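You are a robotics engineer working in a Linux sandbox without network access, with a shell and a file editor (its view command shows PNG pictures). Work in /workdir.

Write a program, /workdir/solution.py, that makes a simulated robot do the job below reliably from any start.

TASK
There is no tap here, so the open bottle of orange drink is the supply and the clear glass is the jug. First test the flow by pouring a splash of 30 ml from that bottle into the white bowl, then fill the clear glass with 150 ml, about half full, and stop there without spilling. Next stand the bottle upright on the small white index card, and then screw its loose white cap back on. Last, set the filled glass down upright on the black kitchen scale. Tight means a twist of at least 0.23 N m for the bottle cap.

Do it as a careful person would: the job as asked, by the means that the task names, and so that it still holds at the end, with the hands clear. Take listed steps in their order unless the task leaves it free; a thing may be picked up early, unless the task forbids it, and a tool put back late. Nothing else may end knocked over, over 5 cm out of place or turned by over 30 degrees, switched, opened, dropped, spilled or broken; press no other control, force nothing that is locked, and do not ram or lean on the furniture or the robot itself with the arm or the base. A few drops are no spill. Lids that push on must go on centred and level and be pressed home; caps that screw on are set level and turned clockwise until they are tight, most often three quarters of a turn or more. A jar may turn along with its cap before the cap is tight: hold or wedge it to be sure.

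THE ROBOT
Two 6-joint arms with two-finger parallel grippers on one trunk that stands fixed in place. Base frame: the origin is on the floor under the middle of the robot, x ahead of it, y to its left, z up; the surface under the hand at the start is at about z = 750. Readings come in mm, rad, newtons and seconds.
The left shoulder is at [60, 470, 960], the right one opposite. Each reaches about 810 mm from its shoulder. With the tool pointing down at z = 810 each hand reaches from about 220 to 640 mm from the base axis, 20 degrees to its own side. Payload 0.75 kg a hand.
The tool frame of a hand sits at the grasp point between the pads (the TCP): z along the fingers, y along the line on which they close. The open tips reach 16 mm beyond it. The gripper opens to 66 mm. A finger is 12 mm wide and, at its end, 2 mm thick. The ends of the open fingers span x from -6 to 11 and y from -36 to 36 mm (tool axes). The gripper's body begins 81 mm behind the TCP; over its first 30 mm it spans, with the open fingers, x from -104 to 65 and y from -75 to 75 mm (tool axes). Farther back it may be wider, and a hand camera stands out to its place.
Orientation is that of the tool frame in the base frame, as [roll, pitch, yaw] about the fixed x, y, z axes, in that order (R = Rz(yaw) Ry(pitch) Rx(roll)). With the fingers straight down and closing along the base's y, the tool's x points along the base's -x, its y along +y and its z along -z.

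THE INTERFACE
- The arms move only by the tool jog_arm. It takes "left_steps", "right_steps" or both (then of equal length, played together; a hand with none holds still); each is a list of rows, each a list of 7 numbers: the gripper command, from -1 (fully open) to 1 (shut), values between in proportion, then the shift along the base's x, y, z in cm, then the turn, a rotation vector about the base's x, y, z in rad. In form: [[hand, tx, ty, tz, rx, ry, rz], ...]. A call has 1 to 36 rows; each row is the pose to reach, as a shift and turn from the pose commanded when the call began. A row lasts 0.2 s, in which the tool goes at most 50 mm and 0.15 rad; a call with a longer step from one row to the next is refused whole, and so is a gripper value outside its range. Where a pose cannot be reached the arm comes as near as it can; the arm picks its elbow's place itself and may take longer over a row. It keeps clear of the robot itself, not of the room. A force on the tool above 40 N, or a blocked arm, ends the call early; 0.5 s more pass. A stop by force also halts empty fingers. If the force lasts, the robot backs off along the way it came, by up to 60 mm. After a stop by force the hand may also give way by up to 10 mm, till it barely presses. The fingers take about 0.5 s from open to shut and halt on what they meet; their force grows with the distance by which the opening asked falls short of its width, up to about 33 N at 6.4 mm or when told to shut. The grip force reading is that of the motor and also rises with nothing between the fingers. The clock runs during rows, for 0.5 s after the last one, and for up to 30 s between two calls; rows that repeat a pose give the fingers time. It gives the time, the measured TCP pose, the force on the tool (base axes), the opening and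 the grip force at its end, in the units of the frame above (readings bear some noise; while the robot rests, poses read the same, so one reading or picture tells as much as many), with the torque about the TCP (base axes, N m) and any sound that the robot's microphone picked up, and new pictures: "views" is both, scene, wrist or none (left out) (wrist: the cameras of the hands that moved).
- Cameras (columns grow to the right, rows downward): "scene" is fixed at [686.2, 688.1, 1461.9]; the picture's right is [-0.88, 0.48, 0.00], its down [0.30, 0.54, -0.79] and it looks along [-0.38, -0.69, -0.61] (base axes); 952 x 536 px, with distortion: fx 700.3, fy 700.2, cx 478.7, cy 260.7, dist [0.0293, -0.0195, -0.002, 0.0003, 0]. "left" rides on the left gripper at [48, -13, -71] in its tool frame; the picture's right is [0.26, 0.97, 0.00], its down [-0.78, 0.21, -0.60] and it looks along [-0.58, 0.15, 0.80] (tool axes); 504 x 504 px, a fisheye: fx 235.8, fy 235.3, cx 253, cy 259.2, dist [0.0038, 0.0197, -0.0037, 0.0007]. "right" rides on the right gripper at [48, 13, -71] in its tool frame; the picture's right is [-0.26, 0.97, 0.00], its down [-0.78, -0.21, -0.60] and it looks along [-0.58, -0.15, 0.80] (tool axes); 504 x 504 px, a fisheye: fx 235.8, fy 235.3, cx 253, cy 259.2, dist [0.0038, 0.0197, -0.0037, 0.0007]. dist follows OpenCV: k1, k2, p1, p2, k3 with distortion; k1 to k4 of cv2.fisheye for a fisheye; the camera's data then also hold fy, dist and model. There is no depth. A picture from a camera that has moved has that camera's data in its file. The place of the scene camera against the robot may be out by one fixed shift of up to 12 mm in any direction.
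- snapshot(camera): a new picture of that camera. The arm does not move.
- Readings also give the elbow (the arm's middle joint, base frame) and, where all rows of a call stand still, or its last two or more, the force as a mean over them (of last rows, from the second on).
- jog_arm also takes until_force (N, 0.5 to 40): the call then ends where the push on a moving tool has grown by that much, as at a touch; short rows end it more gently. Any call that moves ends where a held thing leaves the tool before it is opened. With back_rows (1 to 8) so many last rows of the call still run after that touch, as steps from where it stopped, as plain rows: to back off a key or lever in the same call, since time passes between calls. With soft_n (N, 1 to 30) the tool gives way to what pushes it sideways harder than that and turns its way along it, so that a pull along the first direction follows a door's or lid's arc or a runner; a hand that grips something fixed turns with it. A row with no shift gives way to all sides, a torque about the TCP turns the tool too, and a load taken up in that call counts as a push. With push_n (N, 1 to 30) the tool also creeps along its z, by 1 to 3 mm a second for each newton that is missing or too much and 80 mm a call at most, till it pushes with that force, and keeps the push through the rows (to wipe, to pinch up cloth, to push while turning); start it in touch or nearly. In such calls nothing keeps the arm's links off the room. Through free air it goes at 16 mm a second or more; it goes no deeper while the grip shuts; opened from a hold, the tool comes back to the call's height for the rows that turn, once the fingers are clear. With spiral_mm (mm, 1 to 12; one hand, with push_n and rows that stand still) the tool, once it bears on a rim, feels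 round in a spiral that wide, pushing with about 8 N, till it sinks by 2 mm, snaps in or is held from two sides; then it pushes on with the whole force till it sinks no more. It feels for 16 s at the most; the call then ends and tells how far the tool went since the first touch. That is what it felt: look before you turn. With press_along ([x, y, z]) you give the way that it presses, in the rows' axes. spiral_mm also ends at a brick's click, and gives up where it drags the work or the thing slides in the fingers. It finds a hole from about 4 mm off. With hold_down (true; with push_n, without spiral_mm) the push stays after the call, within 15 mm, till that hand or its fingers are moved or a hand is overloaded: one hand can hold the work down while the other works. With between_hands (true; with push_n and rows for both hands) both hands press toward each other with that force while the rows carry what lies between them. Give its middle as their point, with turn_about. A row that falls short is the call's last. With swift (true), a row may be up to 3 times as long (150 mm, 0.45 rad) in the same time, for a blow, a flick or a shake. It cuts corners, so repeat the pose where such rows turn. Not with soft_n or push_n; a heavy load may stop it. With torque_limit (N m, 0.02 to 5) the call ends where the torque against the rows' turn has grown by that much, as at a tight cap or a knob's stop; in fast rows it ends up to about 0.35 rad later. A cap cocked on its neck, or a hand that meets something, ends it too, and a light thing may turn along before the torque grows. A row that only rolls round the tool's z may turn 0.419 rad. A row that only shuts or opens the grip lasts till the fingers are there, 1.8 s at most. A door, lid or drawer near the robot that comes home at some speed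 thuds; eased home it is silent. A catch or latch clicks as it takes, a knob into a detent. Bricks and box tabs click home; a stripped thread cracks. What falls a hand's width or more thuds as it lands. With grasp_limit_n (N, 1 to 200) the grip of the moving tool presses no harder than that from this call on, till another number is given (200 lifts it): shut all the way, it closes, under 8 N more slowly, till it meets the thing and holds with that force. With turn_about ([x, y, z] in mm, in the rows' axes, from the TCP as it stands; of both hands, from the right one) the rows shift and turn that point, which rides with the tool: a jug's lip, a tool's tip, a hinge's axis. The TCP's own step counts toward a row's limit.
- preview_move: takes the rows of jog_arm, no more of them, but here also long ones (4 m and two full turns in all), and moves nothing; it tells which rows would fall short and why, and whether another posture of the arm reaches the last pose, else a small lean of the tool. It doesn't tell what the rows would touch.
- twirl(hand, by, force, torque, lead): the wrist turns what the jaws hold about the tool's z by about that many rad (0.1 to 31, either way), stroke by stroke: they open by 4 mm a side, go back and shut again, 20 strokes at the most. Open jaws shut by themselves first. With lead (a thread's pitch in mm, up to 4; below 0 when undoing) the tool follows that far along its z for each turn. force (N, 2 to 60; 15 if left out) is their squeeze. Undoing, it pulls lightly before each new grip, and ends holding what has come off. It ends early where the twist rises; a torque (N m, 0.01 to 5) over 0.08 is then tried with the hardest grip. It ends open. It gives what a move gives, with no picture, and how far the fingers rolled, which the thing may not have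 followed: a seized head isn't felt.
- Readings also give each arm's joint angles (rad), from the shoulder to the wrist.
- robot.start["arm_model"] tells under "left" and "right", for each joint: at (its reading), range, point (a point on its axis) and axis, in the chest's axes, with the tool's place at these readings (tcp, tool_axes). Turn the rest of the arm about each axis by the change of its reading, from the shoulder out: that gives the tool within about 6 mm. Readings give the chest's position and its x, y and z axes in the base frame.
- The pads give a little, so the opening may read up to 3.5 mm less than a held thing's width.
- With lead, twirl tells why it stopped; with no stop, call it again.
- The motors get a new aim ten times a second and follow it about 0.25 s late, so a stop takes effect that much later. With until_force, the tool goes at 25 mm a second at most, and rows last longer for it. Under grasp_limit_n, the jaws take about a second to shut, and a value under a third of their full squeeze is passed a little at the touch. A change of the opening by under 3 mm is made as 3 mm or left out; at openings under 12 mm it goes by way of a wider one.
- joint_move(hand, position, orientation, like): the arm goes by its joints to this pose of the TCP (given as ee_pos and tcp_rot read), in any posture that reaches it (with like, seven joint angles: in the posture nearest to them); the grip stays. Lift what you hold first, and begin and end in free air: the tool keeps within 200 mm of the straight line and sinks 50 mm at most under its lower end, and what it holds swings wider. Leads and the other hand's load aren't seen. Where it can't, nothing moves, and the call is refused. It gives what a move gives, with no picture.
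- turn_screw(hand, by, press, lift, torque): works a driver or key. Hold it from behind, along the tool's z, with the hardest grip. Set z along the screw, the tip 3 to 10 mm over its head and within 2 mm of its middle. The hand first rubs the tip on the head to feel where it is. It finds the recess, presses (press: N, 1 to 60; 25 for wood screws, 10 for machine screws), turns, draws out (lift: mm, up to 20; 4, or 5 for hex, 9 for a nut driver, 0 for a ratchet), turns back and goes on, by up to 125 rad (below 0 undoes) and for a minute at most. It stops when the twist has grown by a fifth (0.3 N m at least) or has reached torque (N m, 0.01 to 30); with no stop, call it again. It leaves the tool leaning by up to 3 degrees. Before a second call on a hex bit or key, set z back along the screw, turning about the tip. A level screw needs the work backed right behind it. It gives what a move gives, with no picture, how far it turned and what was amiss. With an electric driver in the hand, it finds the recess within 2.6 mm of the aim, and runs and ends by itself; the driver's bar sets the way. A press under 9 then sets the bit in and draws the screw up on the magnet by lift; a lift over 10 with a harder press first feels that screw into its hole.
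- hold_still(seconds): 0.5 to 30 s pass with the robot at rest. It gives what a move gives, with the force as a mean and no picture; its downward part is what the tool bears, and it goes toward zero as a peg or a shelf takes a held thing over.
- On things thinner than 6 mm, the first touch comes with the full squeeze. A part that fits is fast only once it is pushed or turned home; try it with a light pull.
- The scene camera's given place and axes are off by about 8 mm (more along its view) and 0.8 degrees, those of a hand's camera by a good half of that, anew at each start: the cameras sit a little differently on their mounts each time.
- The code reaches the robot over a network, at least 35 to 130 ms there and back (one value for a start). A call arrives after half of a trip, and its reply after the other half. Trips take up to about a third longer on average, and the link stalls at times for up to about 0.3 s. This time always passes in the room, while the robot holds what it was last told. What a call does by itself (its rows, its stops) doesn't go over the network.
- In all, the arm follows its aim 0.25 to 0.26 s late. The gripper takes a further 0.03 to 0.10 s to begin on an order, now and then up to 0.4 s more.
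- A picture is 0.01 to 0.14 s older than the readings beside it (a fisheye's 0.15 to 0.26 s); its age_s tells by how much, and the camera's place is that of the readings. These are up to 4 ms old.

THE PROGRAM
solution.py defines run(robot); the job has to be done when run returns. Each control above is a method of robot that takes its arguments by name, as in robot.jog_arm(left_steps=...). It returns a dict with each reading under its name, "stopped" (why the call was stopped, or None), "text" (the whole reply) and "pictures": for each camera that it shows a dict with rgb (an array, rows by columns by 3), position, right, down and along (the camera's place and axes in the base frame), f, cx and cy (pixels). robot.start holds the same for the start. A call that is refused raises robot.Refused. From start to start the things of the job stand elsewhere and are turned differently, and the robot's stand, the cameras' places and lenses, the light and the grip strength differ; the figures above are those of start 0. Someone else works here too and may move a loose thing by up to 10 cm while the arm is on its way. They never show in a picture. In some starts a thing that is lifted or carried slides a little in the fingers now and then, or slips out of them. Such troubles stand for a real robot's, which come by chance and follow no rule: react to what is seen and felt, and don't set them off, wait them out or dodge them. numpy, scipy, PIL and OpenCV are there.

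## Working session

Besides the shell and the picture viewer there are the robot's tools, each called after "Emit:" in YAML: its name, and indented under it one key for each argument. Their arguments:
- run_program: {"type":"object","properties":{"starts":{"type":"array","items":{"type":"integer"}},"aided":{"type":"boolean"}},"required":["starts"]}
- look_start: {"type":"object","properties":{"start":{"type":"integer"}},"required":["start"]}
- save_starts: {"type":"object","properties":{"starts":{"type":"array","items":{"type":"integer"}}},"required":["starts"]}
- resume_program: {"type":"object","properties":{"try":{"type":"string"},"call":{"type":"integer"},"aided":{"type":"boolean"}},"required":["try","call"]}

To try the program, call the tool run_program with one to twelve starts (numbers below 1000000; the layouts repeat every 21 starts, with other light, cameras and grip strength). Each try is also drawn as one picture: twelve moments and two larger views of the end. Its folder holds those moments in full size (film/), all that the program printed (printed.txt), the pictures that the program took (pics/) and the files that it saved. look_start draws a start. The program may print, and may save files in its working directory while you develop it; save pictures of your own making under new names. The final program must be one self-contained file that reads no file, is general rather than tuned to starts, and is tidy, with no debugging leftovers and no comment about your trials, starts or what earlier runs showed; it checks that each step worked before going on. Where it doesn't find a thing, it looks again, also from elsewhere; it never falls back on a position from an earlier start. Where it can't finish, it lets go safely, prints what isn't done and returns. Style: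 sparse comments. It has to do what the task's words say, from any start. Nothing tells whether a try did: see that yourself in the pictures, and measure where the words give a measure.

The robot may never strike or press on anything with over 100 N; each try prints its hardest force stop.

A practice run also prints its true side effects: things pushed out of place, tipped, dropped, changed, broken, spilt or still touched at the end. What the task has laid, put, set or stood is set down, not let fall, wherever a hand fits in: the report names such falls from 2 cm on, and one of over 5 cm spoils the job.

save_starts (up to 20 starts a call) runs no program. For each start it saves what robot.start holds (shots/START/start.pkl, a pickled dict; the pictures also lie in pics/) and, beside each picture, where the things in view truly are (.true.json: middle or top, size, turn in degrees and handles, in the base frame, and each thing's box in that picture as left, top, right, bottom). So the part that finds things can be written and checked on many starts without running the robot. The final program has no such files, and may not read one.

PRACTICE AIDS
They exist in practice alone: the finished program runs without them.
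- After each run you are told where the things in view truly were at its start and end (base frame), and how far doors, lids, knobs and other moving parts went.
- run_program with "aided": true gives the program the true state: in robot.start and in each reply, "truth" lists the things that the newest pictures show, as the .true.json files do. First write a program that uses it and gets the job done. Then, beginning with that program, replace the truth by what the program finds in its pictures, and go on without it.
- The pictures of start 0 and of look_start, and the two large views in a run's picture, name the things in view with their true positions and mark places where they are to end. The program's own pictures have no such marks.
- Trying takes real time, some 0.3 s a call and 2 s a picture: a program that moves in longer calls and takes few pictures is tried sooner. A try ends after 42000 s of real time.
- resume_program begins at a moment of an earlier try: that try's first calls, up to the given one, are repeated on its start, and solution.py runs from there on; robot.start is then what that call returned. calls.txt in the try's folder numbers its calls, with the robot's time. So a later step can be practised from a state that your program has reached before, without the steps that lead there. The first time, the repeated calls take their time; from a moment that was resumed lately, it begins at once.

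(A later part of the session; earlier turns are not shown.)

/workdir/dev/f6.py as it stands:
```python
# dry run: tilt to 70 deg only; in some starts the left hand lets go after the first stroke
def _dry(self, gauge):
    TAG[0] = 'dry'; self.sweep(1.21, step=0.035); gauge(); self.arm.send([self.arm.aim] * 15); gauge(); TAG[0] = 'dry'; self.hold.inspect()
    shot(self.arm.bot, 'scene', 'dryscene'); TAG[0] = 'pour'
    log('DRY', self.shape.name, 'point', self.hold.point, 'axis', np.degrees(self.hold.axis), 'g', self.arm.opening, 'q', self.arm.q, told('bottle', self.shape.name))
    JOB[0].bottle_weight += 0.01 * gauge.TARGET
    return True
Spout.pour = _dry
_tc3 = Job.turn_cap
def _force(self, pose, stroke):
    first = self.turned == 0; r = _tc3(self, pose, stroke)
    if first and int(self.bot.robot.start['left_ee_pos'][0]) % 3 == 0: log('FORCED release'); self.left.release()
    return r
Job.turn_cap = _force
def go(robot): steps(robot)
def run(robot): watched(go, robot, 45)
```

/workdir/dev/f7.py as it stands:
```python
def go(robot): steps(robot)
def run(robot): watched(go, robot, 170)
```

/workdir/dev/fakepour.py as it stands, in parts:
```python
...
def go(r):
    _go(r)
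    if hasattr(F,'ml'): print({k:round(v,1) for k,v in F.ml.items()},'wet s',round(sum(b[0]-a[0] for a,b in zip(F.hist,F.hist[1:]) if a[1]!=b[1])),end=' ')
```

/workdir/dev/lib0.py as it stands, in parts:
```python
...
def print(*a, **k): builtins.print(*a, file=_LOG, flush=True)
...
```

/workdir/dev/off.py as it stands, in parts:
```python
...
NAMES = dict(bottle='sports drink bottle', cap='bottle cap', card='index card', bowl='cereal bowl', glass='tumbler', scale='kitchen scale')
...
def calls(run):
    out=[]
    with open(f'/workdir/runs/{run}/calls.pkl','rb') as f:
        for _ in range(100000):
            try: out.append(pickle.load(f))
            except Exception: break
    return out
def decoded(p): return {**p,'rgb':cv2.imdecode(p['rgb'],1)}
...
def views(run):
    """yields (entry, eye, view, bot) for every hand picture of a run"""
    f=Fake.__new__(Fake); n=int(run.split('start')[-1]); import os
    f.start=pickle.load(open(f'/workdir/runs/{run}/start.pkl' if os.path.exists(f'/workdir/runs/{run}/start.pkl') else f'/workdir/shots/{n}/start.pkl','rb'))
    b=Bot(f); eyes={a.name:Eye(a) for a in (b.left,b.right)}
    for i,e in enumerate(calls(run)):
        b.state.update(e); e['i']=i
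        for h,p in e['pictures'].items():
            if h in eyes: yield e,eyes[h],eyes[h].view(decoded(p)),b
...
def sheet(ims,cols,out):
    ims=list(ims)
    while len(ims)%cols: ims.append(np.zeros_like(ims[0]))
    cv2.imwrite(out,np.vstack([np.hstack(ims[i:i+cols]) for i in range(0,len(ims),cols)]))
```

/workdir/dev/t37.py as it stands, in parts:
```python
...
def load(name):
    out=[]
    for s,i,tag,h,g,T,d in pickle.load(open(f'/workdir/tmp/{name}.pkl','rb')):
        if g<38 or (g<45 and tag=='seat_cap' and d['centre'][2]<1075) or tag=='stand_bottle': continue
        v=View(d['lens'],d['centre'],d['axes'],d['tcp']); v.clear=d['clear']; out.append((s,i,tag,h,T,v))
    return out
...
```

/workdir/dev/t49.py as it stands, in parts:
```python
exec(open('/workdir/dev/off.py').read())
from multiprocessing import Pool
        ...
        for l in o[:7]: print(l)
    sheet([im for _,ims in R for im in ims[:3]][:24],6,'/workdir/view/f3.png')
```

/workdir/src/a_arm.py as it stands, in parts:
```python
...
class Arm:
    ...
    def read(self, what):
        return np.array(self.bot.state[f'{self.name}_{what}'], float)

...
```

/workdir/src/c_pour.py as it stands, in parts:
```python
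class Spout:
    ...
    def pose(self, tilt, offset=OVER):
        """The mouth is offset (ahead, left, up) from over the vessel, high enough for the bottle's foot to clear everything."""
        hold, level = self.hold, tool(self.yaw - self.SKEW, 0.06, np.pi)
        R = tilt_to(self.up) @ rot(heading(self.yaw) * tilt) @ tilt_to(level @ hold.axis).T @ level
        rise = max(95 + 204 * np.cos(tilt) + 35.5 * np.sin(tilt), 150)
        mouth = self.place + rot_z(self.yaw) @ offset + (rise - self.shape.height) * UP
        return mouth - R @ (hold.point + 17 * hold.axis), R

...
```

```bash
cd /workdir; sed -i 's/rise = max(95 + 204 \* np.cos(tilt) + 35.5/rise = max(92 + 232 * np.cos(tilt) + 35.5/' src/c_pour.py; sed -i 's/{k:round(v,1) for k,v in F.ml.items()}/[round(v) for v in F.ml.values()]/' dev/fakepour.py
python3 dev/build.py dev/log.py dev/f7.py; cd tmp; timeout 550 python3 ../dev/fake.py $(seq 0 20) 2>&1 | cut -c1-200 | tail -30; cd ..;  python3 dev/build.py dev/log.py dev/f6.py; cd tmp; timeout 100 python3 ../dev/fake.py 0 1 2 3 4 5 2>&1 | cut -c1-200 | tail -30; grep -c FORCED log.txt; cd ..; python3 - <<'E'
import pickle
for n in range(40):
    s=pickle.load(open(f'/workdir/shots/{n}/start.pkl','rb')); print(n,int(s['left_ee_pos'][0])%3==0,end='; ')
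E
```

```text
1631 lines
[32, 148] wet s 25 0 500 turn 4.97 {}
[33, 148] wet s 27 1 506 turn 4.97 {}
[33, 147] wet s 25 2 489 turn 4.97 {}
[33, 147] wet s 25 3 477 turn 4.96 {'seat_cap': 14, 'tighten_cap': 11}
[27, 145] wet s 23 4 505 turn 4.96 {'take_glass': 3}
[24, 145] wet s 22 5 484 turn 4.96 {}
[25, 145] wet s 23 6 500 turn 4.97 {}
[33, 147] wet s 25 7 476 turn 4.96 {'seat_cap': 11, 'tighten_cap': 9}
[26, 144] wet s 23 8 504 turn 4.97 {}
[26, 145] wet s 23 9 505 turn 4.96 {'seat_cap': 14, 'tighten_cap': 12}
[33, 147] wet s 25 10 481 turn 4.96 {'seat_cap': 13, 'tighten_cap': 11}
[33, 147] wet s 25 11 503 turn 4.96 {'seat_cap': 10, 'tighten_cap': 7}
[33, 148] wet s 25 12 503 turn 4.97 {}
[25, 145] wet s 23 13 477 turn 4.97 {}
[24, 145] wet s 21 14 492 turn 4.97 {}
[33, 147] wet s 26 15 468 turn 4.96 {'seat_cap': 13, 'tighten_cap': 12}
[33, 148] wet s 27 16 478 turn 4.97 {}
[33, 148] wet s 25 17 480 turn 4.96 {'seat_cap': 13, 'tighten_cap': 11}
[33, 148] wet s 26 18 468 turn 4.96 {}
  !! pour right range [ 1.08  0.49  0.76 -0.    1.91  1.07] 0.0 582 ['steps', 'pour', 'park', 'travel', 'draw_in', 'stretch', 'swing', 'take_over', '_c3', 'joint_move']
[32, 148] wet s 26 19 473 turn 4.96 {}
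[25, 145] wet s 23 20 502 turn 4.97 {}
1645 lines
[0, 0] wet s 0 0 471 turn 4.98 {}
[0, 0] wet s 0 1 474 turn 4.97 {}
[0, 0] wet s 0 2 524 turn 4.97 {}
[0, 0] wet s 0 3 513 turn 4.96 {'seat_cap': 13, 'tighten_cap': 11}
[0, 0] wet s 0 4 563 turn 4.96 {'take_glass': 3}
[0, 0] wet s 0 5 526 turn 4.97 {}
4
0 False; 1 False; 2 True; 3 True; 4 True; 5 True; 6 False; 7 False; 8 False; 9 True; 10 False; 11 False; 12 True; 13 True; 14 True; 15 False; 16 True; 17 False; 18 False; 19 False; 20 False; 21 True; 22 False; 23 True; 24 False; 25 True; 26 True; 27 True; 28 False; 29 False; 30 True; 31 False; 32 False; 33 False; 34 False; 35 False; 36 False; 37 False; 38 False; 39 False; 
```

Emit:
run_program:
  starts: [1,45,36,25,41,12,9,11,7,0,19,2]
  aided: true

```text
start 1: the program ran to its end; ended at 798 s after 485 calls; force stops 3, the hardest at 48 N; side effects: none; picture: runs/022_start1/film.png
truly, at the start (base frame, mm): sports drink bottle middle [504.0, -92.0, 852.0], turned 81.0 degrees; cereal bowl middle [391.0, 302.0, 784.0], turned -125.0 degrees; tumbler middle [512.0, 10.0, 796.0], turned -7.0 degrees; index card middle [480.0, -200.0, 751.0], turned -90.0 degrees; kitchen scale middle [332.0, 57.0, 759.0], turned -7.0 degrees; bottle cap middle [380.0, -140.0, 757.0], turned -90.0 degrees; kitchen scale tare button middle [377.0, -35.0, 769.0], slid to -0.0 (shut 0.0, open 2.0)
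truly, at the end (base frame, mm): sports drink bottle middle [479.0, -199.0, 854.0], turned 81.0 degrees; cereal bowl middle [391.0, 302.0, 784.0], turned -125.0 degrees; tumbler middle [330.0, 47.0, 814.0], turned -16.0 degrees; index card middle [480.0, -200.0, 751.0], turned -89.0 degrees; kitchen scale middle [332.0, 57.0, 759.0], turned -7.0 degrees; bottle cap middle [479.0, -199.0, 952.0], turned -10.0 degrees; paracord offcut middle [521.0, -456.0, 752.0]; paracord offcut middle [516.0, 526.0, 752.0]; shaker lid middle [627.0, 235.0, 831.0], turned -52.0 degrees; pepper dial middle [626.0, 236.0, 830.0], turned to 90.0 degrees (shut 0.0, open 90.0); paracord middle [603.0, -315.0, 753.0]; pepper shaker middle [627.0, 235.0, 791.0], turned -52.0 degrees; shaker lid middle [656.0, 198.0, 831.0], turned -70.0 degrees; salt dial middle [657.0, 198.0, 830.0], turned to 0.0 degrees (shut 0.0, open 90.0); candle lid middle [750.0, -400.0, 791.0], turned -90.0 degrees; cord lock middle [585.0, -669.0, 756.0], turned -75.0 degrees
truly, parts that move: kitchen scale tare button slides from 0 (shut) to 2 (open) mm: -0 at the start, -0 to -0 on the way, -0 at the end; pepper dial turns from 0 (shut) to 90 (open) degrees: 90 at the start, 90 to 90 on the way, 90 at the end; salt dial turns from 0 (shut) to 90 (open) degrees: 0 at the start, 0 to 0 on the way, 0 at the end; left sunglasses arm turns from 0 (shut) to 82 (open) degrees: -0 at the start, -0 to -0 on the way, -0 at the end; right sunglasses arm turns from 0 (shut) to 90 (open) degrees: 0 at the start, 0 to 0 on the way, 0 at the end; spark wheel turns from 0 (shut) to 360 (open) degrees: 0 at the start, 0 to 0 on the way, 0 at the end; gas lever slides from 0 (shut) to 3 (open) mm: -0 at the start, -0 to -0 on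 the way, -0 at the end; black plunger slides from 0 (shut) to 4 (open) mm: -0 at the start, -0 to -0 on the way, -0 at the end

start 45: the program ran to its end; ended at 115 s after 62 calls; force stops 0; side effects: bowl tipped; bowl was pushed out of place; picture: runs/022_start45/film.png
truly, at the start (base frame, mm): sports drink bottle middle [539.0, 12.0, 852.0], turned -9.0 degrees; cereal bowl middle [369.0, 358.0, 784.0], turned 36.0 degrees; tumbler middle [536.0, 209.0, 796.0], turned -169.0 degrees; index card middle [527.0, -141.0, 751.0], turned 92.0 degrees; kitchen scale middle [365.0, 120.0, 759.0], turned -90.0 degrees; kitchen scale tare button middle [279.0, 65.0, 769.0], slid to -0.0 (shut 0.0, open 2.0); bottle cap middle [430.0, -40.0, 757.0], turned -90.0 degrees; black plunger middle [624.0, -572.0, 756.0], slid to -0.0 (shut 0.0, open 4.0); cord lock middle [635.0, -569.0, 756.0], turned -75.0 degrees
truly, at the end (base frame, mm): sports drink bottle middle [331.0, 404.0, 862.0], turned 45.0 degrees; cereal bowl middle [345.0, 387.0, 798.0], turned 33.0 degrees; tumbler middle [536.0, 209.0, 796.0], turned -169.0 degrees; index card middle [527.0, -141.0, 751.0], turned 92.0 degrees; kitchen scale middle [365.0, 120.0, 759.0], turned -90.0 degrees; kitchen scale tare button middle [279.0, 65.0, 769.0], slid to -0.0 (shut 0.0, open 2.0); paracord offcut middle [571.0, -356.0, 752.0]; black plunger middle [624.0, -572.0, 756.0], slid to -0.0 (shut 0.0, open 4.0); cord lock middle [635.0, -569.0, 756.0], turned -75.0 degrees
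truly, parts that move: kitchen scale tare button slides from 0 (shut) to 2 (open) mm: -0 at the start, -0 to -0 on the way, -0 at the end; black plunger slides from 0 (shut) to 4 (open) mm: -0 at the start, -0 to -0 on the way, -0 at the end; pepper dial turns from 0 (shut) to 90 (open) degrees: 90 at the start, 90 to 90 on the way, 90 at the end; salt dial turns from 0 (shut) to 90 (open) degrees: 0 at the start, 0 to 0 on the way, 0 at the end; right sunglasses arm turns from 0 (shut) to 90 (open) degrees: 0 at the start, 0 to 0 on the way, 0 at the end; left sunglasses arm turns from 0 (shut) to 82 (open) degrees: -0 at the start, -0 to -0 on the way, -0 at the end
ended by exception

start 36: the program ran to its end; ended at 269 s after 179 calls; force stops 0; side effects: none; picture: runs/022_start36/film.png
truly, at the start (base frame, mm): sports drink bottle middle [510.0, 10.0, 852.0], turned -90.0 degrees; cereal bowl middle [416.0, 350.0, 784.0], turned 176.0 degrees; tumbler middle [506.0, 189.0, 796.0], turned 76.0 degrees; index card middle [480.0, -100.0, 751.0], turned -90.0 degrees; kitchen scale middle [315.0, 120.0, 759.0], turned -90.0 degrees; bottle cap middle [380.0, -40.0, 757.0], turned -90.0 degrees; kitchen scale tare button middle [229.0, 65.0, 769.0], slid to -0.0 (shut 0.0, open 2.0); shaker lid middle [627.0, 335.0, 831.0], turned -52.0 degrees; pepper dial middle [626.0, 336.0, 830.0], turned to 90.0 degrees (shut 0.0, open 90.0); paracord middle [580.0, 253.0, 753.0]; shaker lid middle [656.0, 298.0, 831.0], turned -70.0 degrees; salt dial middle [657.0, 298.0, 830.0], turned to 0.0 degrees (shut 0.0, open 90.0); pepper shaker middle [627.0, 335.0, 791.0], turned -52.0 degrees; salt shaker middle [656.0, 298.0, 791.0], turned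 -70.0 degrees
truly, at the end (base frame, mm): sports drink bottle middle [477.0, -102.0, 854.0], turned -93.0 degrees; cereal bowl middle [416.0, 350.0, 784.0], turned 176.0 degrees; tumbler middle [506.0, 189.0, 796.0], turned 76.0 degrees; index card middle [480.0, -100.0, 751.0], turned -90.0 degrees; kitchen scale middle [315.0, 120.0, 759.0], turned -90.0 degrees; shaker lid middle [627.0, 335.0, 831.0], turned -52.0 degrees; pepper dial middle [626.0, 336.0, 830.0], turned to 90.0 degrees (shut 0.0, open 90.0); bottle cap middle [380.0, -40.0, 757.0], turned -90.0 degrees; shaker lid middle [656.0, 298.0, 831.0], turned -70.0 degrees; salt dial middle [657.0, 298.0, 830.0], turned to 0.0 degrees (shut 0.0, open 90.0); pepper shaker middle [627.0, 335.0, 791.0], turned -52.0 degrees; salt shaker middle [656.0, 298.0, 791.0], turned -70.0 degrees; paracord offcut middle [516.0, 626.0, 752.0]; kitchen scale tare button middle [229.0, 65.0, 769.0], slid to -0.0 (shut 0.0, open 2.0); paracord middle [580.0, 253.0, 753.0]; paracord middle [603.0, -215.0, 753.0]
truly, parts that move: kitchen scale tare button slides from 0 (shut) to 2 (open) mm: -0 at the start, -0 to -0 on the way, -0 at the end; pepper dial turns from 0 (shut) to 90 (open) degrees: 90 at the start, 90 to 90 on the way, 90 at the end; salt dial turns from 0 (shut) to 90 (open) degrees: 0 at the start, 0 to 0 on the way, 0 at the end; black plunger slides from 0 (shut) to 4 (open) mm: -0 at the start, -0 to -0 on the way, -0 at the end; left sunglasses arm turns from 0 (shut) to 82 (open) degrees: -0 at the start, -0 to -0 on the way, -0 at the end; right sunglasses arm turns from 0 (shut) to 90 (open) degrees: 0 at the start, 0 to 0 on the way, 0 at the end; gas lever slides from 0 (shut) to 3 (open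) mm: -0 at the start, -0 to -0 on the way, -0 at the end; spark wheel turns from 0 (shut) to 360 (open) degrees: 0 at the start, 0 to 0 on the way, 0 at the end
ended by exception

start 25: the program ran to its end; ended at 132 s after 80 calls; force stops 0; side effects: orange drink is still touched; picture: runs/022_start25/film.png
truly, at the start (base frame, mm): sports drink bottle middle [561.0, -68.0, 852.0], turned 3.0 degrees; cereal bowl middle [474.0, 212.0, 784.0], turned -2.0 degrees; tumbler middle [552.0, 79.0, 796.0], turned -87.0 degrees; index card middle [545.0, -216.0, 751.0], turned 93.0 degrees; kitchen scale middle [365.0, 20.0, 759.0], turned -90.0 degrees; kitchen scale tare button middle [279.0, -35.0, 769.0], slid to -0.0 (shut 0.0, open 2.0); bottle cap middle [430.0, -140.0, 757.0], turned -90.0 degrees
truly, at the end (base frame, mm): sports drink bottle middle [570.0, 83.0, 986.0], turned 3.0 degrees; cereal bowl middle [474.0, 212.0, 784.0], turned -2.0 degrees; tumbler middle [552.0, 79.0, 796.0], turned -87.0 degrees; index card middle [545.0, -216.0, 751.0], turned 93.0 degrees; kitchen scale middle [365.0, 20.0, 759.0], turned -90.0 degrees; shaker lid middle [706.0, 198.0, 831.0], turned -70.0 degrees; shaker lid middle [677.0, 235.0, 831.0], turned -52.0 degrees; salt dial middle [707.0, 198.0, 830.0], turned to 0.0 degrees (shut 0.0, open 90.0); pepper dial middle [676.0, 236.0, 830.0], turned to 90.0 degrees (shut 0.0, open 90.0); paracord middle [630.0, 153.0, 753.0]; salt shaker middle [706.0, 198.0, 791.0], turned -70.0 degrees; pepper shaker middle [677.0, 235.0, 791.0], turned -52.0 degrees; left sunglasses arm middle [746.0, 26.0, 773.0], turned to -0.0 degrees (shut 0.0, open 82.0); paracord offcut middle [571.0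, -456.0, 752.0]; bottle cap middle [430.0, -140.0, 757.0], turned -90.0 degrees; right sunglasses arm middle [761.0, -94.0, 773.0], turned to 0.0 degrees (shut 0.0, open 90.0)
truly, parts that move: kitchen scale tare button slides from 0 (shut) to 2 (open) mm: -0 at the start, -0 to -0 on the way, -0 at the end; pepper dial turns from 0 (shut) to 90 (open) degrees: 90 at the start, 90 to 90 on the way, 90 at the end; salt dial turns from 0 (shut) to 90 (open) degrees: 0 at the start, 0 to 0 on the way, 0 at the end; left sunglasses arm turns from 0 (shut) to 82 (open) degrees: -0 at the start, -0 to -0 on the way, -0 at the end; right sunglasses arm turns from 0 (shut) to 90 (open) degrees: 0 at the start, 0 to 0 on the way, 0 at the end; gas lever slides from 0 (shut) to 3 (open) mm: -0 at the start, -0 to -0 on the way, -0 at the end; spark wheel turns from 0 (shut) to 360 (open) degrees: 0 at the start, 0 to 0 on the way, 0 at the end
ended by exception

start 41: the program ran to its end; ended at 517 s after 342 calls; force stops 0; side effects: none; picture: runs/022_start41/film.png
truly, at the start (base frame, mm): sports drink bottle middle [496.0, -29.0, 852.0], turned -4.0 degrees; cereal bowl middle [384.0, 258.0, 784.0], turned -143.0 degrees; tumbler middle [515.0, 80.0, 796.0], turned 1.0 degrees; index card middle [473.0, -246.0, 751.0], turned 152.0 degrees; kitchen scale middle [315.0, 20.0, 759.0], turned -90.0 degrees; kitchen scale tare button middle [229.0, -35.0, 769.0], slid to -0.0 (shut 0.0, open 2.0); cord lock middle [585.0, -669.0, 756.0], turned -75.0 degrees; shaker lid middle [627.0, 235.0, 831.0], turned -52.0 degrees; pepper dial middle [626.0, 236.0, 830.0], turned to 90.0 degrees (shut 0.0, open 90.0); paracord middle [580.0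, 153.0, 753.0]; shaker lid middle [656.0, 198.0, 831.0], turned -70.0 degrees; salt dial middle [657.0, 198.0, 830.0], turned to 0.0 degrees (shut 0.0, open 90.0); pepper shaker middle [627.0, 235.0, 791.0], turned -52.0 degrees; bottle cap middle [380.0, -140.0, 757.0], turned -90.0 degrees; paracord offcut middle [521.0, -456.0, 752.0]; salt shaker middle [656.0, 198.0, 791.0], turned -70.0 degrees
truly, at the end (base frame, mm): sports drink bottle middle [451.0, -236.0, 854.0], turned -19.0 degrees; cereal bowl middle [384.0, 258.0, 784.0], turned -143.0 degrees; tumbler middle [515.0, 80.0, 796.0], turned 1.0 degrees; index card middle [472.0, -244.0, 751.0], turned 153.0 degrees; kitchen scale middle [315.0, 20.0, 759.0], turned -90.0 degrees; bottle cap middle [451.0, -236.0, 954.0], turned -171.0 degrees; paracord offcut middle [521.0, -456.0, 752.0]; paracord offcut middle [516.0, 526.0, 752.0]; shaker lid middle [627.0, 235.0, 831.0], turned -52.0 degrees; pepper dial middle [626.0, 236.0, 830.0], turned to 90.0 degrees (shut 0.0, open 90.0); paracord middle [603.0, -315.0, 753.0]; pepper shaker middle [627.0, 235.0, 791.0], turned -52.0 degrees; shaker lid middle [656.0, 198.0, 831.0], turned -70.0 degrees; salt dial middle [657.0, 198.0, 830.0], turned to 0.0 degrees (shut 0.0, open 90.0); candle lid middle [750.0, -400.0, 791.0], turned -90.0 degrees; cord lock middle [585.0, -669.0, 756.0], turned -75.0 degrees
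truly, parts that move: kitchen scale tare button slides from 0 (shut) to 2 (open) mm: -0 at the start, -0 to -0 on the way, -0 at the end; pepper dial turns from 0 (shut) to 90 (open) degrees: 90 at the start, 90 to 90 on the way, 90 at the end; salt dial turns from 0 (shut) to 90 (open) degrees: 0 at the start, 0 to 0 on the way, 0 at the end; left sunglasses arm turns from 0 (shut) to 82 (open) degrees: -0 at the start, -0 to -0 on the way, -0 at the end; right sunglasses arm turns from 0 (shut) to 90 (open) degrees: 0 at the start, 0 to 0 on the way, 0 at the end
ended by exception

start 12: the program ran to its end; ended at 411 s after 233 calls; force stops 0; side effects: none; picture: runs/022_start12/film.png
truly, at the start (base frame, mm): sports drink bottle middle [481.0, -28.0, 852.0], turned -91.0 degrees; cereal bowl middle [338.0, 252.0, 784.0], turned 100.0 degrees; tumbler middle [490.0, 94.0, 796.0], turned 102.0 degrees; index card middle [476.0, -255.0, 751.0], turned -44.0 degrees; kitchen scale middle [337.0, 27.0, 759.0], turned 0.0 degrees; kitchen scale tare button middle [392.0, -59.0, 769.0], slid to -0.0 (shut 0.0, open 2.0); bottle cap middle [380.0, -140.0, 757.0], turned -90.0 degrees
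truly, at the end (base frame, mm): sports drink bottle middle [457.0, -245.0, 854.0], turned -115.0 degrees; cereal bowl middle [338.0, 252.0, 784.0], turned 100.0 degrees; tumbler middle [490.0, 94.0, 796.0], turned 102.0 degrees; index card middle [476.0, -256.0, 751.0], turned -45.0 degrees; kitchen scale middle [337.0, 27.0, 759.0], turned 0.0 degrees; bottle cap middle [457.0, -245.0, 954.0], turned 143.0 degrees; paracord offcut middle [521.0, -456.0, 752.0]; paracord offcut middle [516.0, 526.0, 752.0]; shaker lid middle [627.0, 235.0, 831.0], turned -52.0 degrees; pepper dial middle [626.0, 236.0, 830.0], turned to 90.0 degrees (shut 0.0, open 90.0); paracord middle [603.0, -315.0, 753.0]; pepper shaker middle [627.0, 235.0, 791.0], turned -52.0 degrees; shaker lid middle [656.0, 198.0, 831.0], turned -70.0 degrees; salt dial middle [657.0, 198.0, 830.0], turned to 0.0 degrees (shut 0.0, open 90.0); candle lid middle [750.0, -400.0, 791.0], turned -90.0 degrees; cord lock middle [585.0, -669.0, 756.0], turned -75.0 degrees
truly, parts that move: kitchen scale tare button slides from 0 (shut) to 2 (open) mm: -0 at the start, -0 to -0 on the way, -0 at the end; pepper dial turns from 0 (shut) to 90 (open) degrees: 90 at the start, 90 to 90 on the way, 90 at the end; salt dial turns from 0 (shut) to 90 (open) degrees: 0 at the start, 0 to 0 on the way, 0 at the end; left sunglasses arm turns from 0 (shut) to 82 (open) degrees: -0 at the start, -0 to -0 on the way, -0 at the end; right sunglasses arm turns from 0 (shut) to 90 (open) degrees: 0 at the start, 0 to 0 on the way, 0 at the end
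ended by exception

start 9: the program ran to its end; ended at 270 s after 172 calls; force stops 0; side effects: none; picture: runs/022_start9/film.png
truly, at the start (base frame, mm): sports drink bottle middle [560.0, -40.0, 852.0], turned -90.0 degrees; cereal bowl middle [528.0, 340.0, 784.0], turned 87.0 degrees; tumbler middle [532.0, 61.0, 796.0], turned 6.0 degrees; index card middle [547.0, -183.0, 751.0], turned 100.0 degrees; kitchen scale middle [350.0, 84.0, 759.0], turned 160.0 degrees; kitchen scale tare button middle [328.0, 184.0, 769.0], slid to -0.0 (shut 0.0, open 2.0); bottle cap middle [430.0, -90.0, 757.0], turned -90.0 degrees
truly, at the end (base frame, mm): sports drink bottle middle [538.0, -178.0, 854.0], turned -102.0 degrees; cereal bowl middle [528.0, 340.0, 784.0], turned 87.0 degrees; tumbler middle [532.0, 61.0, 796.0], turned 6.0 degrees; index card middle [547.0, -183.0, 751.0], turned 100.0 degrees; kitchen scale middle [350.0, 84.0, 759.0], turned 160.0 degrees; bottle cap middle [430.0, -90.0, 757.0], turned -90.0 degrees; shaker lid middle [677.0, 285.0, 831.0], turned -52.0 degrees; pepper dial middle [676.0, 286.0, 830.0], turned to 90.0 degrees (shut 0.0, open 90.0); paracord offcut middle [566.0, 576.0, 752.0]; pepper shaker middle [677.0, 285.0, 791.0], turned -52.0 degrees; shaker lid middle [706.0, 248.0, 831.0], turned -70.0 degrees; salt dial middle [707.0, 248.0, 830.0], turned to 0.0 degrees (shut 0.0, open 90.0); kitchen scale tare button middle [328.0, 184.0, 769.0], slid to -0.0 (shut 0.0, open 2.0); salt shaker middle [706.0, 248.0, 791.0], turned -70.0 degrees
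truly, parts that move: kitchen scale tare button slides from 0 (shut) to 2 (open) mm: -0 at the start, -0 to -0 on the way, -0 at the end; pepper dial turns from 0 (shut) to 90 (open) degrees: 90 at the start, 90 to 90 on the way, 90 at the end; salt dial turns from 0 (shut) to 90 (open) degrees: 0 at the start, 0 to 0 on the way, 0 at the end; right sunglasses arm turns from 0 (shut) to 90 (open) degrees: 0 at the start, 0 to 0 on the way, 0 at the end; left sunglasses arm turns from 0 (shut) to 82 (open) degrees: -0 at the start, -0 to -0 on the way, -0 at the end; black plunger slides from 0 (shut) to 4 (open) mm: -0 at the start, -0 to -0 on the way, -0 at the end; gas lever slides from 0 (shut) to 3 (open) mm: -0 at the start, -0 to -0 on the way, -0 at the end; spark wheel turns from 0 (shut) to 360 (open) degrees: 0 at the start, 0 to 0 on the way, 0 at the end
ended by exception

start 11: the program ran to its end; ended at 834 s after 517 calls; force stops 0; side effects: none; picture: runs/022_start11/film.png
truly, at the start (base frame, mm): sports drink bottle middle [554.0, -6.0, 852.0], turned -169.0 degrees; cereal bowl middle [488.0, 333.0, 784.0], turned -19.0 degrees; tumbler middle [540.0, 90.0, 796.0], turned -90.0 degrees; index card middle [553.0, -183.0, 751.0], turned -96.0 degrees; kitchen scale middle [386.0, 69.0, 759.0], turned 171.0 degrees; kitchen scale tare button middle [344.0, 162.0, 769.0], slid to -0.0 (shut 0.0, open 2.0); bottle cap middle [430.0, -90.0, 757.0], turned -90.0 degrees; shaker lid middle [676.0, 286.0, 831.0], turned -52.0 degrees; pepper dial middle [676.0, 286.0, 830.0], turned to 90.0 degrees (shut 0.0, open 90.0); paracord middle [630.0, 203.0, 753.0]; shaker lid middle [706.0, 248.0, 831.0], turned -70.0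 degrees; salt dial middle [707.0, 248.0, 830.0], turned to 0.0 degrees (shut 0.0, open 90.0); pepper shaker middle [676.0, 286.0, 791.0], turned -52.0 degrees; salt shaker middle [706.0, 248.0, 791.0], turned -70.0 degrees
truly, at the end (base frame, mm): sports drink bottle middle [553.0, -165.0, 854.0], turned 174.0 degrees; cereal bowl middle [488.0, 333.0, 784.0], turned -19.0 degrees; tumbler middle [380.0, 59.0, 814.0], turned -107.0 degrees; index card middle [553.0, -182.0, 751.0], turned -96.0 degrees; kitchen scale middle [386.0, 69.0, 759.0], turned 172.0 degrees; bottle cap middle [553.0, -165.0, 952.0], turned -40.0 degrees; paracord offcut middle [571.0, -406.0, 752.0]; shaker lid middle [676.0, 286.0, 831.0], turned -52.0 degrees; pepper dial middle [676.0, 286.0, 830.0], turned to 90.0 degrees (shut 0.0, open 90.0); paracord offcut middle [566.0, 576.0, 752.0]; pepper shaker middle [676.0, 286.0, 791.0], turned -52.0 degrees; shaker lid middle [706.0, 248.0, 831.0], turned -70.0 degrees; salt dial middle [707.0, 248.0, 830.0], turned to 0.0 degrees (shut 0.0, open 90.0); black plunger middle [624.0, -621.0, 756.0], slid to -0.0 (shut 0.0, open 4.0); cord lock middle [635.0, -619.0, 756.0], turned -75.0 degrees; paracord middle [653.0, -265.0, 753.0]
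truly, parts that move: kitchen scale tare button slides from 0 (shut) to 2 (open) mm: -0 at the start, -0 to -0 on the way, -0 at the end; pepper dial turns from 0 (shut) to 90 (open) degrees: 90 at the start, 90 to 90 on the way, 90 at the end; salt dial turns from 0 (shut) to 90 (open) degrees: 0 at the start, 0 to 0 on the way, 0 at the end; left sunglasses arm turns from 0 (shut) to 82 (open) degrees: -0 at the start, -0 to -0 on the way, -0 at the end; right sunglasses arm turns from 0 (shut) to 90 (open) degrees: 0 at the start, 0 to 0 on the way, 0 at the end; spark wheel turns from 0 (shut) to 360 (open) degrees: 0 at the start, 0 to 0 on the way, 0 at the end; black plunger slides from 0 (shut) to 4 (open) mm: -0 at the start, -0 to -0 on the way, -0 at the end

start 7: the program ran to its end; ended at 262 s after 143 calls; force stops 0; side effects: none; picture: runs/022_start7/film.png
truly, at the start (base frame, mm): sports drink bottle middle [543.0, 34.0, 852.0], turned 25.0 degrees; cereal bowl middle [447.0, 344.0, 784.0], turned -22.0 degrees; tumbler middle [543.0, 183.0, 796.0], turned 89.0 degrees; index card middle [532.0, -135.0, 751.0], turned 3.0 degrees; kitchen scale middle [345.0, 102.0, 759.0], turned 84.0 degrees; kitchen scale tare button middle [436.0, 147.0, 769.0], slid to -0.0 (shut 0.0, open 2.0); black plunger middle [624.0, -571.0, 756.0], slid to -0.0 (shut 0.0, open 4.0); cord lock middle [635.0, -569.0, 756.0], turned -75.0 degrees; bottle cap middle [430.0, -40.0, 757.0], turned -90.0 degrees
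truly, at the end (base frame, mm): sports drink bottle middle [575.0, 249.0, 851.0], turned 10.0 degrees; cereal bowl middle [447.0, 344.0, 784.0], turned -22.0 degrees; tumbler middle [543.0, 182.0, 796.0], turned 89.0 degrees; index card middle [532.0, -135.0, 751.0], turned 3.0 degrees; kitchen scale middle [345.0, 102.0, 759.0], turned 84.0 degrees; kitchen scale tare button middle [436.0, 147.0, 769.0], slid to -0.0 (shut 0.0, open 2.0); shaker lid middle [676.0, 336.0, 831.0], turned -52.0 degrees; pepper dial middle [676.0, 336.0, 830.0], turned to 90.0 degrees (shut 0.0, open 90.0); shaker lid middle [706.0, 298.0, 831.0], turned -70.0 degrees; salt dial middle [707.0, 298.0, 830.0], turned to 0.0 degrees (shut 0.0, open 90.0); paracord middle [630.0, 253.0, 753.0]; pepper shaker middle [676.0, 336.0, 791.0], turned -52.0 degrees; salt shaker middle [706.0, 298.0, 791.0], turned -70.0 degrees; paracord offcut middle [571.0, -356.0, 752.0]; bottle cap middle [430.0, -40.0, 757.0], turned -90.0 degrees; left sunglasses arm middle [746.0, 127.0, 773.0], turned to -0.0 degrees (shut 0.0, open 82.0)
truly, parts that move: kitchen scale tare button slides from 0 (shut) to 2 (open) mm: -0 at the start, -0 to -0 on the way, -0 at the end; black plunger slides from 0 (shut) to 4 (open) mm: -0 at the start, -0 to -0 on the way, -0 at the end; pepper dial turns from 0 (shut) to 90 (open) degrees: 90 at the start, 90 to 90 on the way, 90 at the end; salt dial turns from 0 (shut) to 90 (open) degrees: 0 at the start, 0 to 0 on the way, 0 at the end; left sunglasses arm turns from 0 (shut) to 82 (open) degrees: -0 at the start, -0 to -0 on the way, -0 at the end; right sunglasses arm turns from 0 (shut) to 90 (open) degrees: 0 at the start, 0 to 0 on the way, 0 at the end
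ended by exception

start 0: the program ran to its end; ended at 480 s after 320 calls; force stops 4, the hardest at 40 N; side effects: none; picture: runs/022_start0/film.png
truly, at the start (base frame, mm): sports drink bottle middle [488.0, 10.0, 852.0], turned -11.0 degrees; cereal bowl middle [384.0, 306.0, 784.0], turned 13.0 degrees; tumbler middle [500.0, 110.0, 796.0], turned 180.0 degrees; index card middle [471.0, -206.0, 751.0], turned 90.0 degrees; kitchen scale middle [314.0, 36.0, 759.0], turned 92.0 degrees; bottle cap middle [380.0, -90.0, 757.0], turned -90.0 degrees; kitchen scale tare button middle [398.0, 94.0, 769.0], slid to -0.0 (shut 0.0, open 2.0)
truly, at the end (base frame, mm): sports drink bottle middle [471.0, -207.0, 854.0], turned -14.0 degrees; cereal bowl middle [384.0, 306.0, 784.0], turned 13.0 degrees; tumbler middle [500.0, 110.0, 796.0], turned 180.0 degrees; index card middle [471.0, -207.0, 751.0], turned 91.0 degrees; kitchen scale middle [314.0, 36.0, 759.0], turned 92.0 degrees; bottle cap middle [471.0, -207.0, 952.0], turned -39.0 degrees; shaker lid middle [626.0, 286.0, 831.0], turned -52.0 degrees; pepper dial middle [626.0, 286.0, 830.0], turned to 90.0 degrees (shut 0.0, open 90.0); paracord offcut middle [521.0, -406.0, 752.0]; shaker lid middle [656.0, 248.0, 831.0], turned -70.0 degrees; salt dial middle [657.0, 248.0, 830.0], turned to 0.0 degrees (shut 0.0, open 90.0); pepper shaker middle [626.0, 286.0, 791.0], turned -52.0 degrees; black plunger middle [574.0, -621.0, 756.0], slid to -0.0 (shut 0.0, open 4.0); salt shaker middle [656.0, 248.0, 791.0], turned -70.0 degrees; cord lock middle [585.0, -619.0, 756.0], turned -75.0 degrees; paracord middle [603.0, -265.0, 753.0]
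truly, parts that move: kitchen scale tare button slides from 0 (shut) to 2 (open) mm: -0 at the start, -0 to -0 on the way, -0 at the end; black plunger slides from 0 (shut) to 4 (open) mm: -0 at the start, -0 to -0 on the way, -0 at the end; pepper dial turns from 0 (shut) to 90 (open) degrees: 90 at the start, 90 to 90 on the way, 90 at the end; salt dial turns from 0 (shut) to 90 (open) degrees: 0 at the start, 0 to 0 on the way, 0 at the end; left sunglasses arm turns from 0 (shut) to 82 (open) degrees: -0 at the start, -0 to -0 on the way, -0 at the end; right sunglasses arm turns from 0 (shut) to 90 (open) degrees: 0 at the start, 0 to 0 on the way, 0 at the end; gas lever slides from 0 (shut) to 3 (open) mm: -0 at the start, -0 to -0 on the way, -0 at the end; spark wheel turns from 0 (shut) to 360 (open) degrees: 0 at the start, 0 to 0 on the way, 0 at the end
ended by exception

start 19: the program ran to its end; ended at 74 s after 45 calls; force stops 0; side effects: orange drink is still touched; picture: runs/022_start19/film.png
truly, at the start (base frame, mm): sports drink bottle middle [491.0, 7.0, 852.0], turned -10.0 degrees; cereal bowl middle [420.0, 397.0, 784.0], turned 93.0 degrees; tumbler middle [499.0, 132.0, 796.0], turned -137.0 degrees; index card middle [480.0, -149.0, 751.0], turned 93.0 degrees; kitchen scale middle [331.0, 129.0, 759.0], turned 0.0 degrees; shaker lid middle [627.0, 335.0, 831.0], turned -52.0 degrees; bottle cap middle [380.0, -40.0, 757.0], turned -90.0 degrees; pepper dial middle [626.0, 336.0, 830.0], turned to 90.0 degrees (shut 0.0, open 90.0); kitchen scale tare button middle [387.0, 43.0, 769.0], slid to -0.0 (shut 0.0, open 2.0); shaker lid middle [656.0, 298.0, 831.0], turned -70.0 degrees; salt dial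 middle [657.0, 298.0, 830.0], turned to 0.0 degrees (shut 0.0, open 90.0); paracord middle [580.0, 253.0, 753.0]; pepper shaker middle [627.0, 335.0, 791.0], turned -52.0 degrees; salt shaker middle [656.0, 298.0, 791.0], turned -70.0 degrees; left sunglasses arm middle [696.0, 126.0, 773.0], turned to -0.0 degrees (shut 0.0, open 82.0)
truly, at the end (base frame, mm): sports drink bottle middle [419.0, 413.0, 972.0], turned 42.0 degrees; cereal bowl middle [420.0, 397.0, 784.0], turned 93.0 degrees; tumbler middle [499.0, 132.0, 796.0], turned -137.0 degrees; index card middle [480.0, -149.0, 751.0], turned 93.0 degrees; kitchen scale middle [331.0, 129.0, 759.0], turned 0.0 degrees; shaker lid middle [627.0, 335.0, 831.0], turned -52.0 degrees; pepper dial middle [626.0, 336.0, 830.0], turned to 90.0 degrees (shut 0.0, open 90.0); shaker lid middle [656.0, 298.0, 831.0], turned -70.0 degrees; salt dial middle [657.0, 298.0, 830.0], turned to 0.0 degrees (shut 0.0, open 90.0); pepper shaker middle [627.0, 335.0, 791.0], turned -52.0 degrees; paracord offcut middle [521.0, -356.0, 752.0]; paracord middle [580.0, 253.0, 753.0]; salt shaker middle [656.0, 298.0, 791.0], turned -70.0 degrees; black plunger middle [574.0, -572.0, 756.0], slid to -0.0 (shut 0.0, open 4.0); cord lock middle [585.0, -569.0, 756.0], turned -75.0 degrees; paracord offcut middle [516.0, 626.0, 752.0]
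truly, parts that move: pepper dial turns from 0 (shut) to 90 (open) degrees: 90 at the start, 90 to 90 on the way, 90 at the end; kitchen scale tare button slides from 0 (shut) to 2 (open) mm: -0 at the start, -0 to -0 on the way, -0 at the end; salt dial turns from 0 (shut) to 90 (open) degrees: 0 at the start, 0 to 0 on the way, 0 at the end; left sunglasses arm turns from 0 (shut) to 82 (open) degrees: -0 at the start, -0 to -0 on the way, -0 at the end; right sunglasses arm turns from 0 (shut) to 90 (open) degrees: 0 at the start, 0 to 0 on the way, 0 at the end; spark wheel turns from 0 (shut) to 360 (open) degrees: 0 at the start, 0 to 0 on the way, 0 at the end; black plunger slides from 0 (shut) to 4 (open) mm: -0 at the start, -0 to -0 on the way, -0 at the end
ended by exception

start 2: the program ran to its end; ended at 81 s after 47 calls; force stops 0; side effects: orange drink is still touched; picture: runs/022_start2/film.png
truly, at the start (base frame, mm): sports drink bottle middle [493.0, -27.0, 852.0], turned 30.0 degrees; cereal bowl middle [347.0, 347.0, 784.0], turned -168.0 degrees; tumbler middle [488.0, 177.0, 796.0], turned -16.0 degrees; index card middle [496.0, -176.0, 751.0], turned -75.0 degrees; kitchen scale middle [340.0, 73.0, 759.0], turned 0.0 degrees; bottle cap middle [380.0, -90.0, 757.0], turned -90.0 degrees; kitchen scale tare button middle [395.0, -13.0, 769.0], slid to -0.0 (shut 0.0, open 2.0)
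truly, at the end (base frame, mm): sports drink bottle middle [351.0, 372.0, 969.0], turned 72.0 degrees; cereal bowl middle [347.0, 347.0, 784.0], turned -168.0 degrees; tumbler middle [488.0, 177.0, 796.0], turned -16.0 degrees; index card middle [496.0, -176.0, 751.0], turned -75.0 degrees; kitchen scale middle [340.0, 73.0, 759.0], turned 0.0 degrees; paracord offcut middle [521.0, -406.0, 752.0]; pepper shaker middle [626.0, 286.0, 791.0], turned -52.0 degrees; black plunger middle [574.0, -621.0, 756.0], slid to -0.0 (shut 0.0, open 4.0); paracord middle [603.0, -265.0, 753.0]; cord lock middle [585.0, -619.0, 756.0], turned -75.0 degrees; paracord middle [580.0, 203.0, 753.0]; candle lid middle [750.0, -350.0, 791.0], turned -90.0 degrees
truly, parts that move: kitchen scale tare button slides from 0 (shut) to 2 (open) mm: -0 at the start, -0 to -0 on the way, -0 at the end; black plunger slides from 0 (shut) to 4 (open) mm: -0 at the start, -0 to -0 on the way, -0 at the end; pepper dial turns from 0 (shut) to 90 (open) degrees: 90 at the start, 90 to 90 on the way, 90 at the end; salt dial turns from 0 (shut) to 90 (open) degrees: 0 at the start, 0 to 0 on the way, 0 at the end; left sunglasses arm turns from 0 (shut) to 82 (open) degrees: -0 at the start, -0 to -0 on the way, -0 at the end; right sunglasses arm turns from 0 (shut) to 90 (open) degrees: 0 at the start, 0 to 0 on the way, 0 at the end; gas lever slides from 0 (shut) to 3 (open) mm: -0 at the start, -0 to -0 on the way, -0 at the end; spark wheel turns from 0 (shut) to 360 (open) degrees: 0 at the start, 0 to 0 on the way, 0 at the end
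ended by exception
```

```bash
cd /workdir; for r in runs/022*; do echo "== $r $(tail -1 $r/log.txt)"; grep -nE "TROUBLE|DRY|FORCED|STOP|SHORT|Watchdog" $r/log.txt | cut -c1-210 | head -9; done
```

```text
== runs/022_start0 real minutes 10.14
19:DRY bowl point [-4.3  0.6  7.9] axis [ 56.    0.  -12.1] g 34.8 q [ 1.   0.2  2.2 -1.2  1.4 -2. ] bottle[362,405,902]y7t56 bowl[384,306,784]y13t0
28:DRY glass point [-2.7 -2.   3.1] axis [ 55.1   5.1 -14.7] g 34.8 q [ 1.   0.5  1.7 -1.4  1.  -2.4] bottle[533,208,908]y-23t58 glass[500,110,796]y180t0
117:STOP 404.8 tighten_cap stopped in row 4 (right hand): the force on the tool passed its limit at 40 N (the readings are from after the
120:TROUBLE Trouble tighten_cap joint_move was refused: it found no way there; nothing moved
123:STOP 415.3 tighten_cap stopped in row 4 (right hand): the force on the tool passed its limit at 40 N (the readings are from after the
126:TROUBLE Trouble tighten_cap joint_move was refused: it found no way there; nothing moved
129:STOP 425.7 tighten_cap stopped in row 4 (right hand): the force on the tool passed its limit at 40 N (the readings are from after the
132:TROUBLE Trouble tighten_cap joint_move was refused: it found no way there; nothing moved
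135:STOP 439.2 tighten_cap stopped in row 4 (right hand): the force on the tool passed its limit at 40 N (the readings are from after the
== runs/022_start1 real minutes 14.63
21:DRY bowl point [-6.7  0.6 10. ] axis [56.9 -0.  -6.6] g 35.2 q [ 1.   0.1  2.4 -1.4  1.2 -1.9] bottle[379,404,909]y101t58 bowl[391,302,784]y-125t0
31:DRY glass point [-2.6 -1.1  8.4] axis [ 52.3   0.  -23.4] g 35.8 q [ 1.   0.7  1.2 -1.3  1.  -2.7] bottle[565,92,904]y61t55 glass[512,10,796]y-7t0
97:TROUBLE Slid seat_cap the cap has turned in the fingers
142:STOP 521.0 tighten_cap stopped in row 4 (right hand): the force on the tool passed its limit at 40 N (the readings are from after the
147:STOP 531.5 tighten_cap stopped in row 4 (right hand): the force on the tool passed its limit at 40 N (the readings are from after the
152:STOP 544.7 tighten_cap stopped in row 3 (right hand): the force on the tool passed its limit at 48 N (the readings are from after the
== runs/022_start11 real minutes 15.99
21:DRY bowl point [ 1.  -0.5  6.4] axis [ 54.7  -0.  -17. ] g 34.8 q [ 0.7  0.3  2.  -1.3  1.2 -2.2] bottle[485,439,907]y-180t62 bowl[488,333,784]y-19t0
30:DRY glass point [ 1.  -0.5  6.4] axis [ 54.7  -0.  -17. ] g 35.1 q [ 0.9  0.6  1.4 -1.3  1.1 -2.5] bottle[580,188,906]y154t59 glass[540,90,796]y-90t0
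147:TROUBLE Slid seat_cap the cap did not go onto the neck
== runs/022_start12 real minutes 7.99
21:DRY bowl point [-5.4 -0.1  8. ] axis [56.5  5.1 -7.9] g 34.8 q [ 1.3  0.1  2.3 -1.3  1.4 -2. ] bottle[339,344,916]y-92t64 bowl[338,252,784]y100t0
31:DRY glass point [-5.  -0.7  7.4] axis [56.6  0.  -8.8] g 35.0 q [ 1.   0.5  1.6 -1.5  1.  -2.4] bottle[533,178,914]y-114t63 glass[490,94,796]y102t0
85:FORCED release
97:TROUBLE Trouble survey the bottle was not found
== runs/022_start19 real minutes 1.72
23:TROUBLE Trouble pour the bottle could not be brought over the bowl
== runs/022_start2 real minutes 1.78
20:TROUBLE Trouble pour the left arm did not arrive
== runs/022_start25 real minutes 3.0
23:DRY bowl point [-1.9 -0.7  6.9] axis [ 53.3   0.  -21. ] g 34.6 q [ 0.9  0.3  1.9 -1.5  1.  -2.1] bottle[466,316,898]y6t52 bowl[474,212,784]y-2t0
33:DRY glass point [-5.6 -0.6 10.6] axis [ 53.9   5.9 -18.7] g 34.6 q [ 1.   0.8  1.  -1.2  1.2 -2.7] bottle[560,179,914]y-7t56 glass[552,79,796]y-87t0
35:TROUBLE Trouble put_back the left hand cannot reach [543.0, -84.0, 1084.0]
== runs/022_start36 real minutes 5.28
27:DRY bowl point [-0.3 -0.3  6.4] axis [ 52.5   5.2 -22.4] g 34.6 q [ 0.8  0.2  2.2 -1.2  1.3 -2. ] bottle[372,440,904]y-67t58 bowl[416,350,784]y176t0
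36:DRY glass point [-3.3 -0.8  9.5] axis [ 48.3   0.  -30.9] g 34.6 q [ 0.9  0.4  1.7 -1.3  1.2 -2.3] bottle[517,296,908]y-92t58 glass[506,189,796]y76t0
76:TROUBLE Trouble take_cap the cap could not be approached
== runs/022_start41 real minutes 9.84
23:DRY bowl point [-1.1  0.6  8.3] axis [ 51.5   5.2 -24.6] g 34.8 q [ 1.1  0.2  2.2 -1.2  1.3 -2. ] bottle[363,358,901]y11t57 bowl[384,258,784]y-143t0
33:DRY glass point [-2.7  0.2  9.1] axis [ 40.7   6.3 -39.8] g 35.2 q [ 1.   0.8  1.  -1.1  1.4 -2.8] bottle[536,181,917]y-16t64 glass[515,80,796]y1t0
52:TROUBLE Slid onto_card what the right hand holds has slid
135:FORCED release
148:TROUBLE Trouble survey the bottle was not found
== runs/022_start45 real minutes 2.76
21:DRY bowl point [-3.1  0.5  6.9] axis [57.3 -0.  -2.1] g 36.0 q [ 1.   0.1  2.4 -1.2  1.4 -1.8] bottle[343,449,895]y10t51 bowl[369,358,784]y36t0
22:STOP 61.0 pour stopped in row 11 (left hand): the held thing left the tool; the commanded pose is now the measured one
23:TROUBLE Lost pour the left hand lost what it held
32:SHORT take_bottle row 2 (row 2: the arm would meet the robot's body; short by 5.0 mm and 0.0 rad)
33:SHORT take_bottle row 2 (row 2: the arm would meet the robot's body; short by 13.0 mm and 0.017 rad)
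34:SHORT take_bottle row 4 (row 4: the arm would meet the robot's body; short by 4.0 mm and 0.0 rad)
35:TROUBLE Trouble take_bottle the left arm was stopped: row 4 (row 4: the arm would meet the robot's body; short by 4.0 mm and 0.0 rad)
== runs/022_start7 real minutes 5.85
9:STOP 32.9 take_bottle stopped in row 6 (left hand): the held thing left the tool; the commanded pose is now the measured one
10:TROUBLE Lost take_bottle the left hand lost what it held
27:DRY bowl point [-4.7 -0.3  8.7] axis [ 53.2   0.  -21.3] g 34.7 q [ 0.8  0.2  2.1 -1.3  1.3 -2.1] bottle[411,438,908]y37t57 bowl[447,344,784]y-22t0
37:DRY glass point [-5.2 -0.9 10.8] axis [ 48.3   0.  -30.9] g 34.7 q [ 0.9  0.6  1.4 -1.2  1.3 -2.6] bottle[550,289,910]y10t59 glass[543,183,796]y89t0
38:STOP 121.3 pour stopped in row 5 (left hand): the held thing left the tool; the commanded pose is now the measured one
39:TROUBLE Lost pour the left hand lost what it held
60:TROUBLE Trouble take_bottle the bottle could not be approached
== runs/022_start9 real minutes 5.44
27:DRY bowl point [-2.4  0.1  8.4] axis [ 54.7  -0.  -17.1] g 35.3 q [ 0.6  0.3  2.  -1.4  1.  -2.3] bottle[515,442,911]y-90t61 bowl[528,340,784]y87t0
37:DRY glass point [-0.9 -0.5  7.2] axis [ 52.6  -8.8 -21. ] g 35.3 q [ 1.   0.7  1.3 -1.3  1.1 -2.8] bottle[572,160,919]y-127t69 glass[532,61,796]y6t0
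77:TROUBLE Trouble take_cap the cap could not be approached
```

```bash
cd /workdir; cat > dev/t50.py <<'E'
exec(open('/workdir/dev/off.py').read())
ims=[]
for n in (41,25,56,49):
    run=f'021_start{n}'; C=calls(run)
    idx=[i for i,e in enumerate(C) if e['tag']=='GG' and 'right' in e['pictures']]
    print(n,len(idx),C[idx[0]]['t'],C[idx[-1]]['t'])
    for k in np.linspace(.15,1,5):
        i=idx[int(k*(len(idx)-1))]; im=decoded(C[i]['pictures']['right'])['rgb'][:,:,::-1].copy()
        im=cv2.resize(im[40:504,20:484],(372,372),interpolation=cv2.INTER_AREA); im=im[::-1,::-1].copy()
        cv2.putText(im,f"{n} #{i} t{C[i]['t']:.0f} {C[i]['truth'][NAMES['bottle']].get('tilt')}",(3,14),0,.5,(0,255,255),1); ims.append(im)
sheet(ims,5,'/workdir/view/f3.png')
E
python3 dev/t50.py; sed -n '/def pose/,/def checked/p;' old/src_021/c_pour.py | head -30
```

```text
41 52 236.7 291.2
25 53 215.0 277.8
56 45 213.1 265.5
49 49 224.4 286.3
    def pose(self, tilt, short=SHORT):
        """The mouth is so far short of the vessel's middle, and high enough for the bottle's foot to clear everything."""
        hold, axis = self.hold, heading(self.yaw)
        level = tool(self.yaw, 0.06, np.pi)
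        R = tilt_to(self.up) @ rot(axis * tilt) @ tilt_to(level @ hold.axis).T @ level
        rise = max(95 + 204 * np.cos(tilt) + 35.5 * np.sin(tilt) + 0.22 * (short - self.SHORT), 156)
        mouth = self.place + short * np.cross(UP, axis) + (rise - self.shape.height) * UP
        return mouth - R @ (hold.point + 17 * hold.axis), R

    def checked(self, stopped):
```

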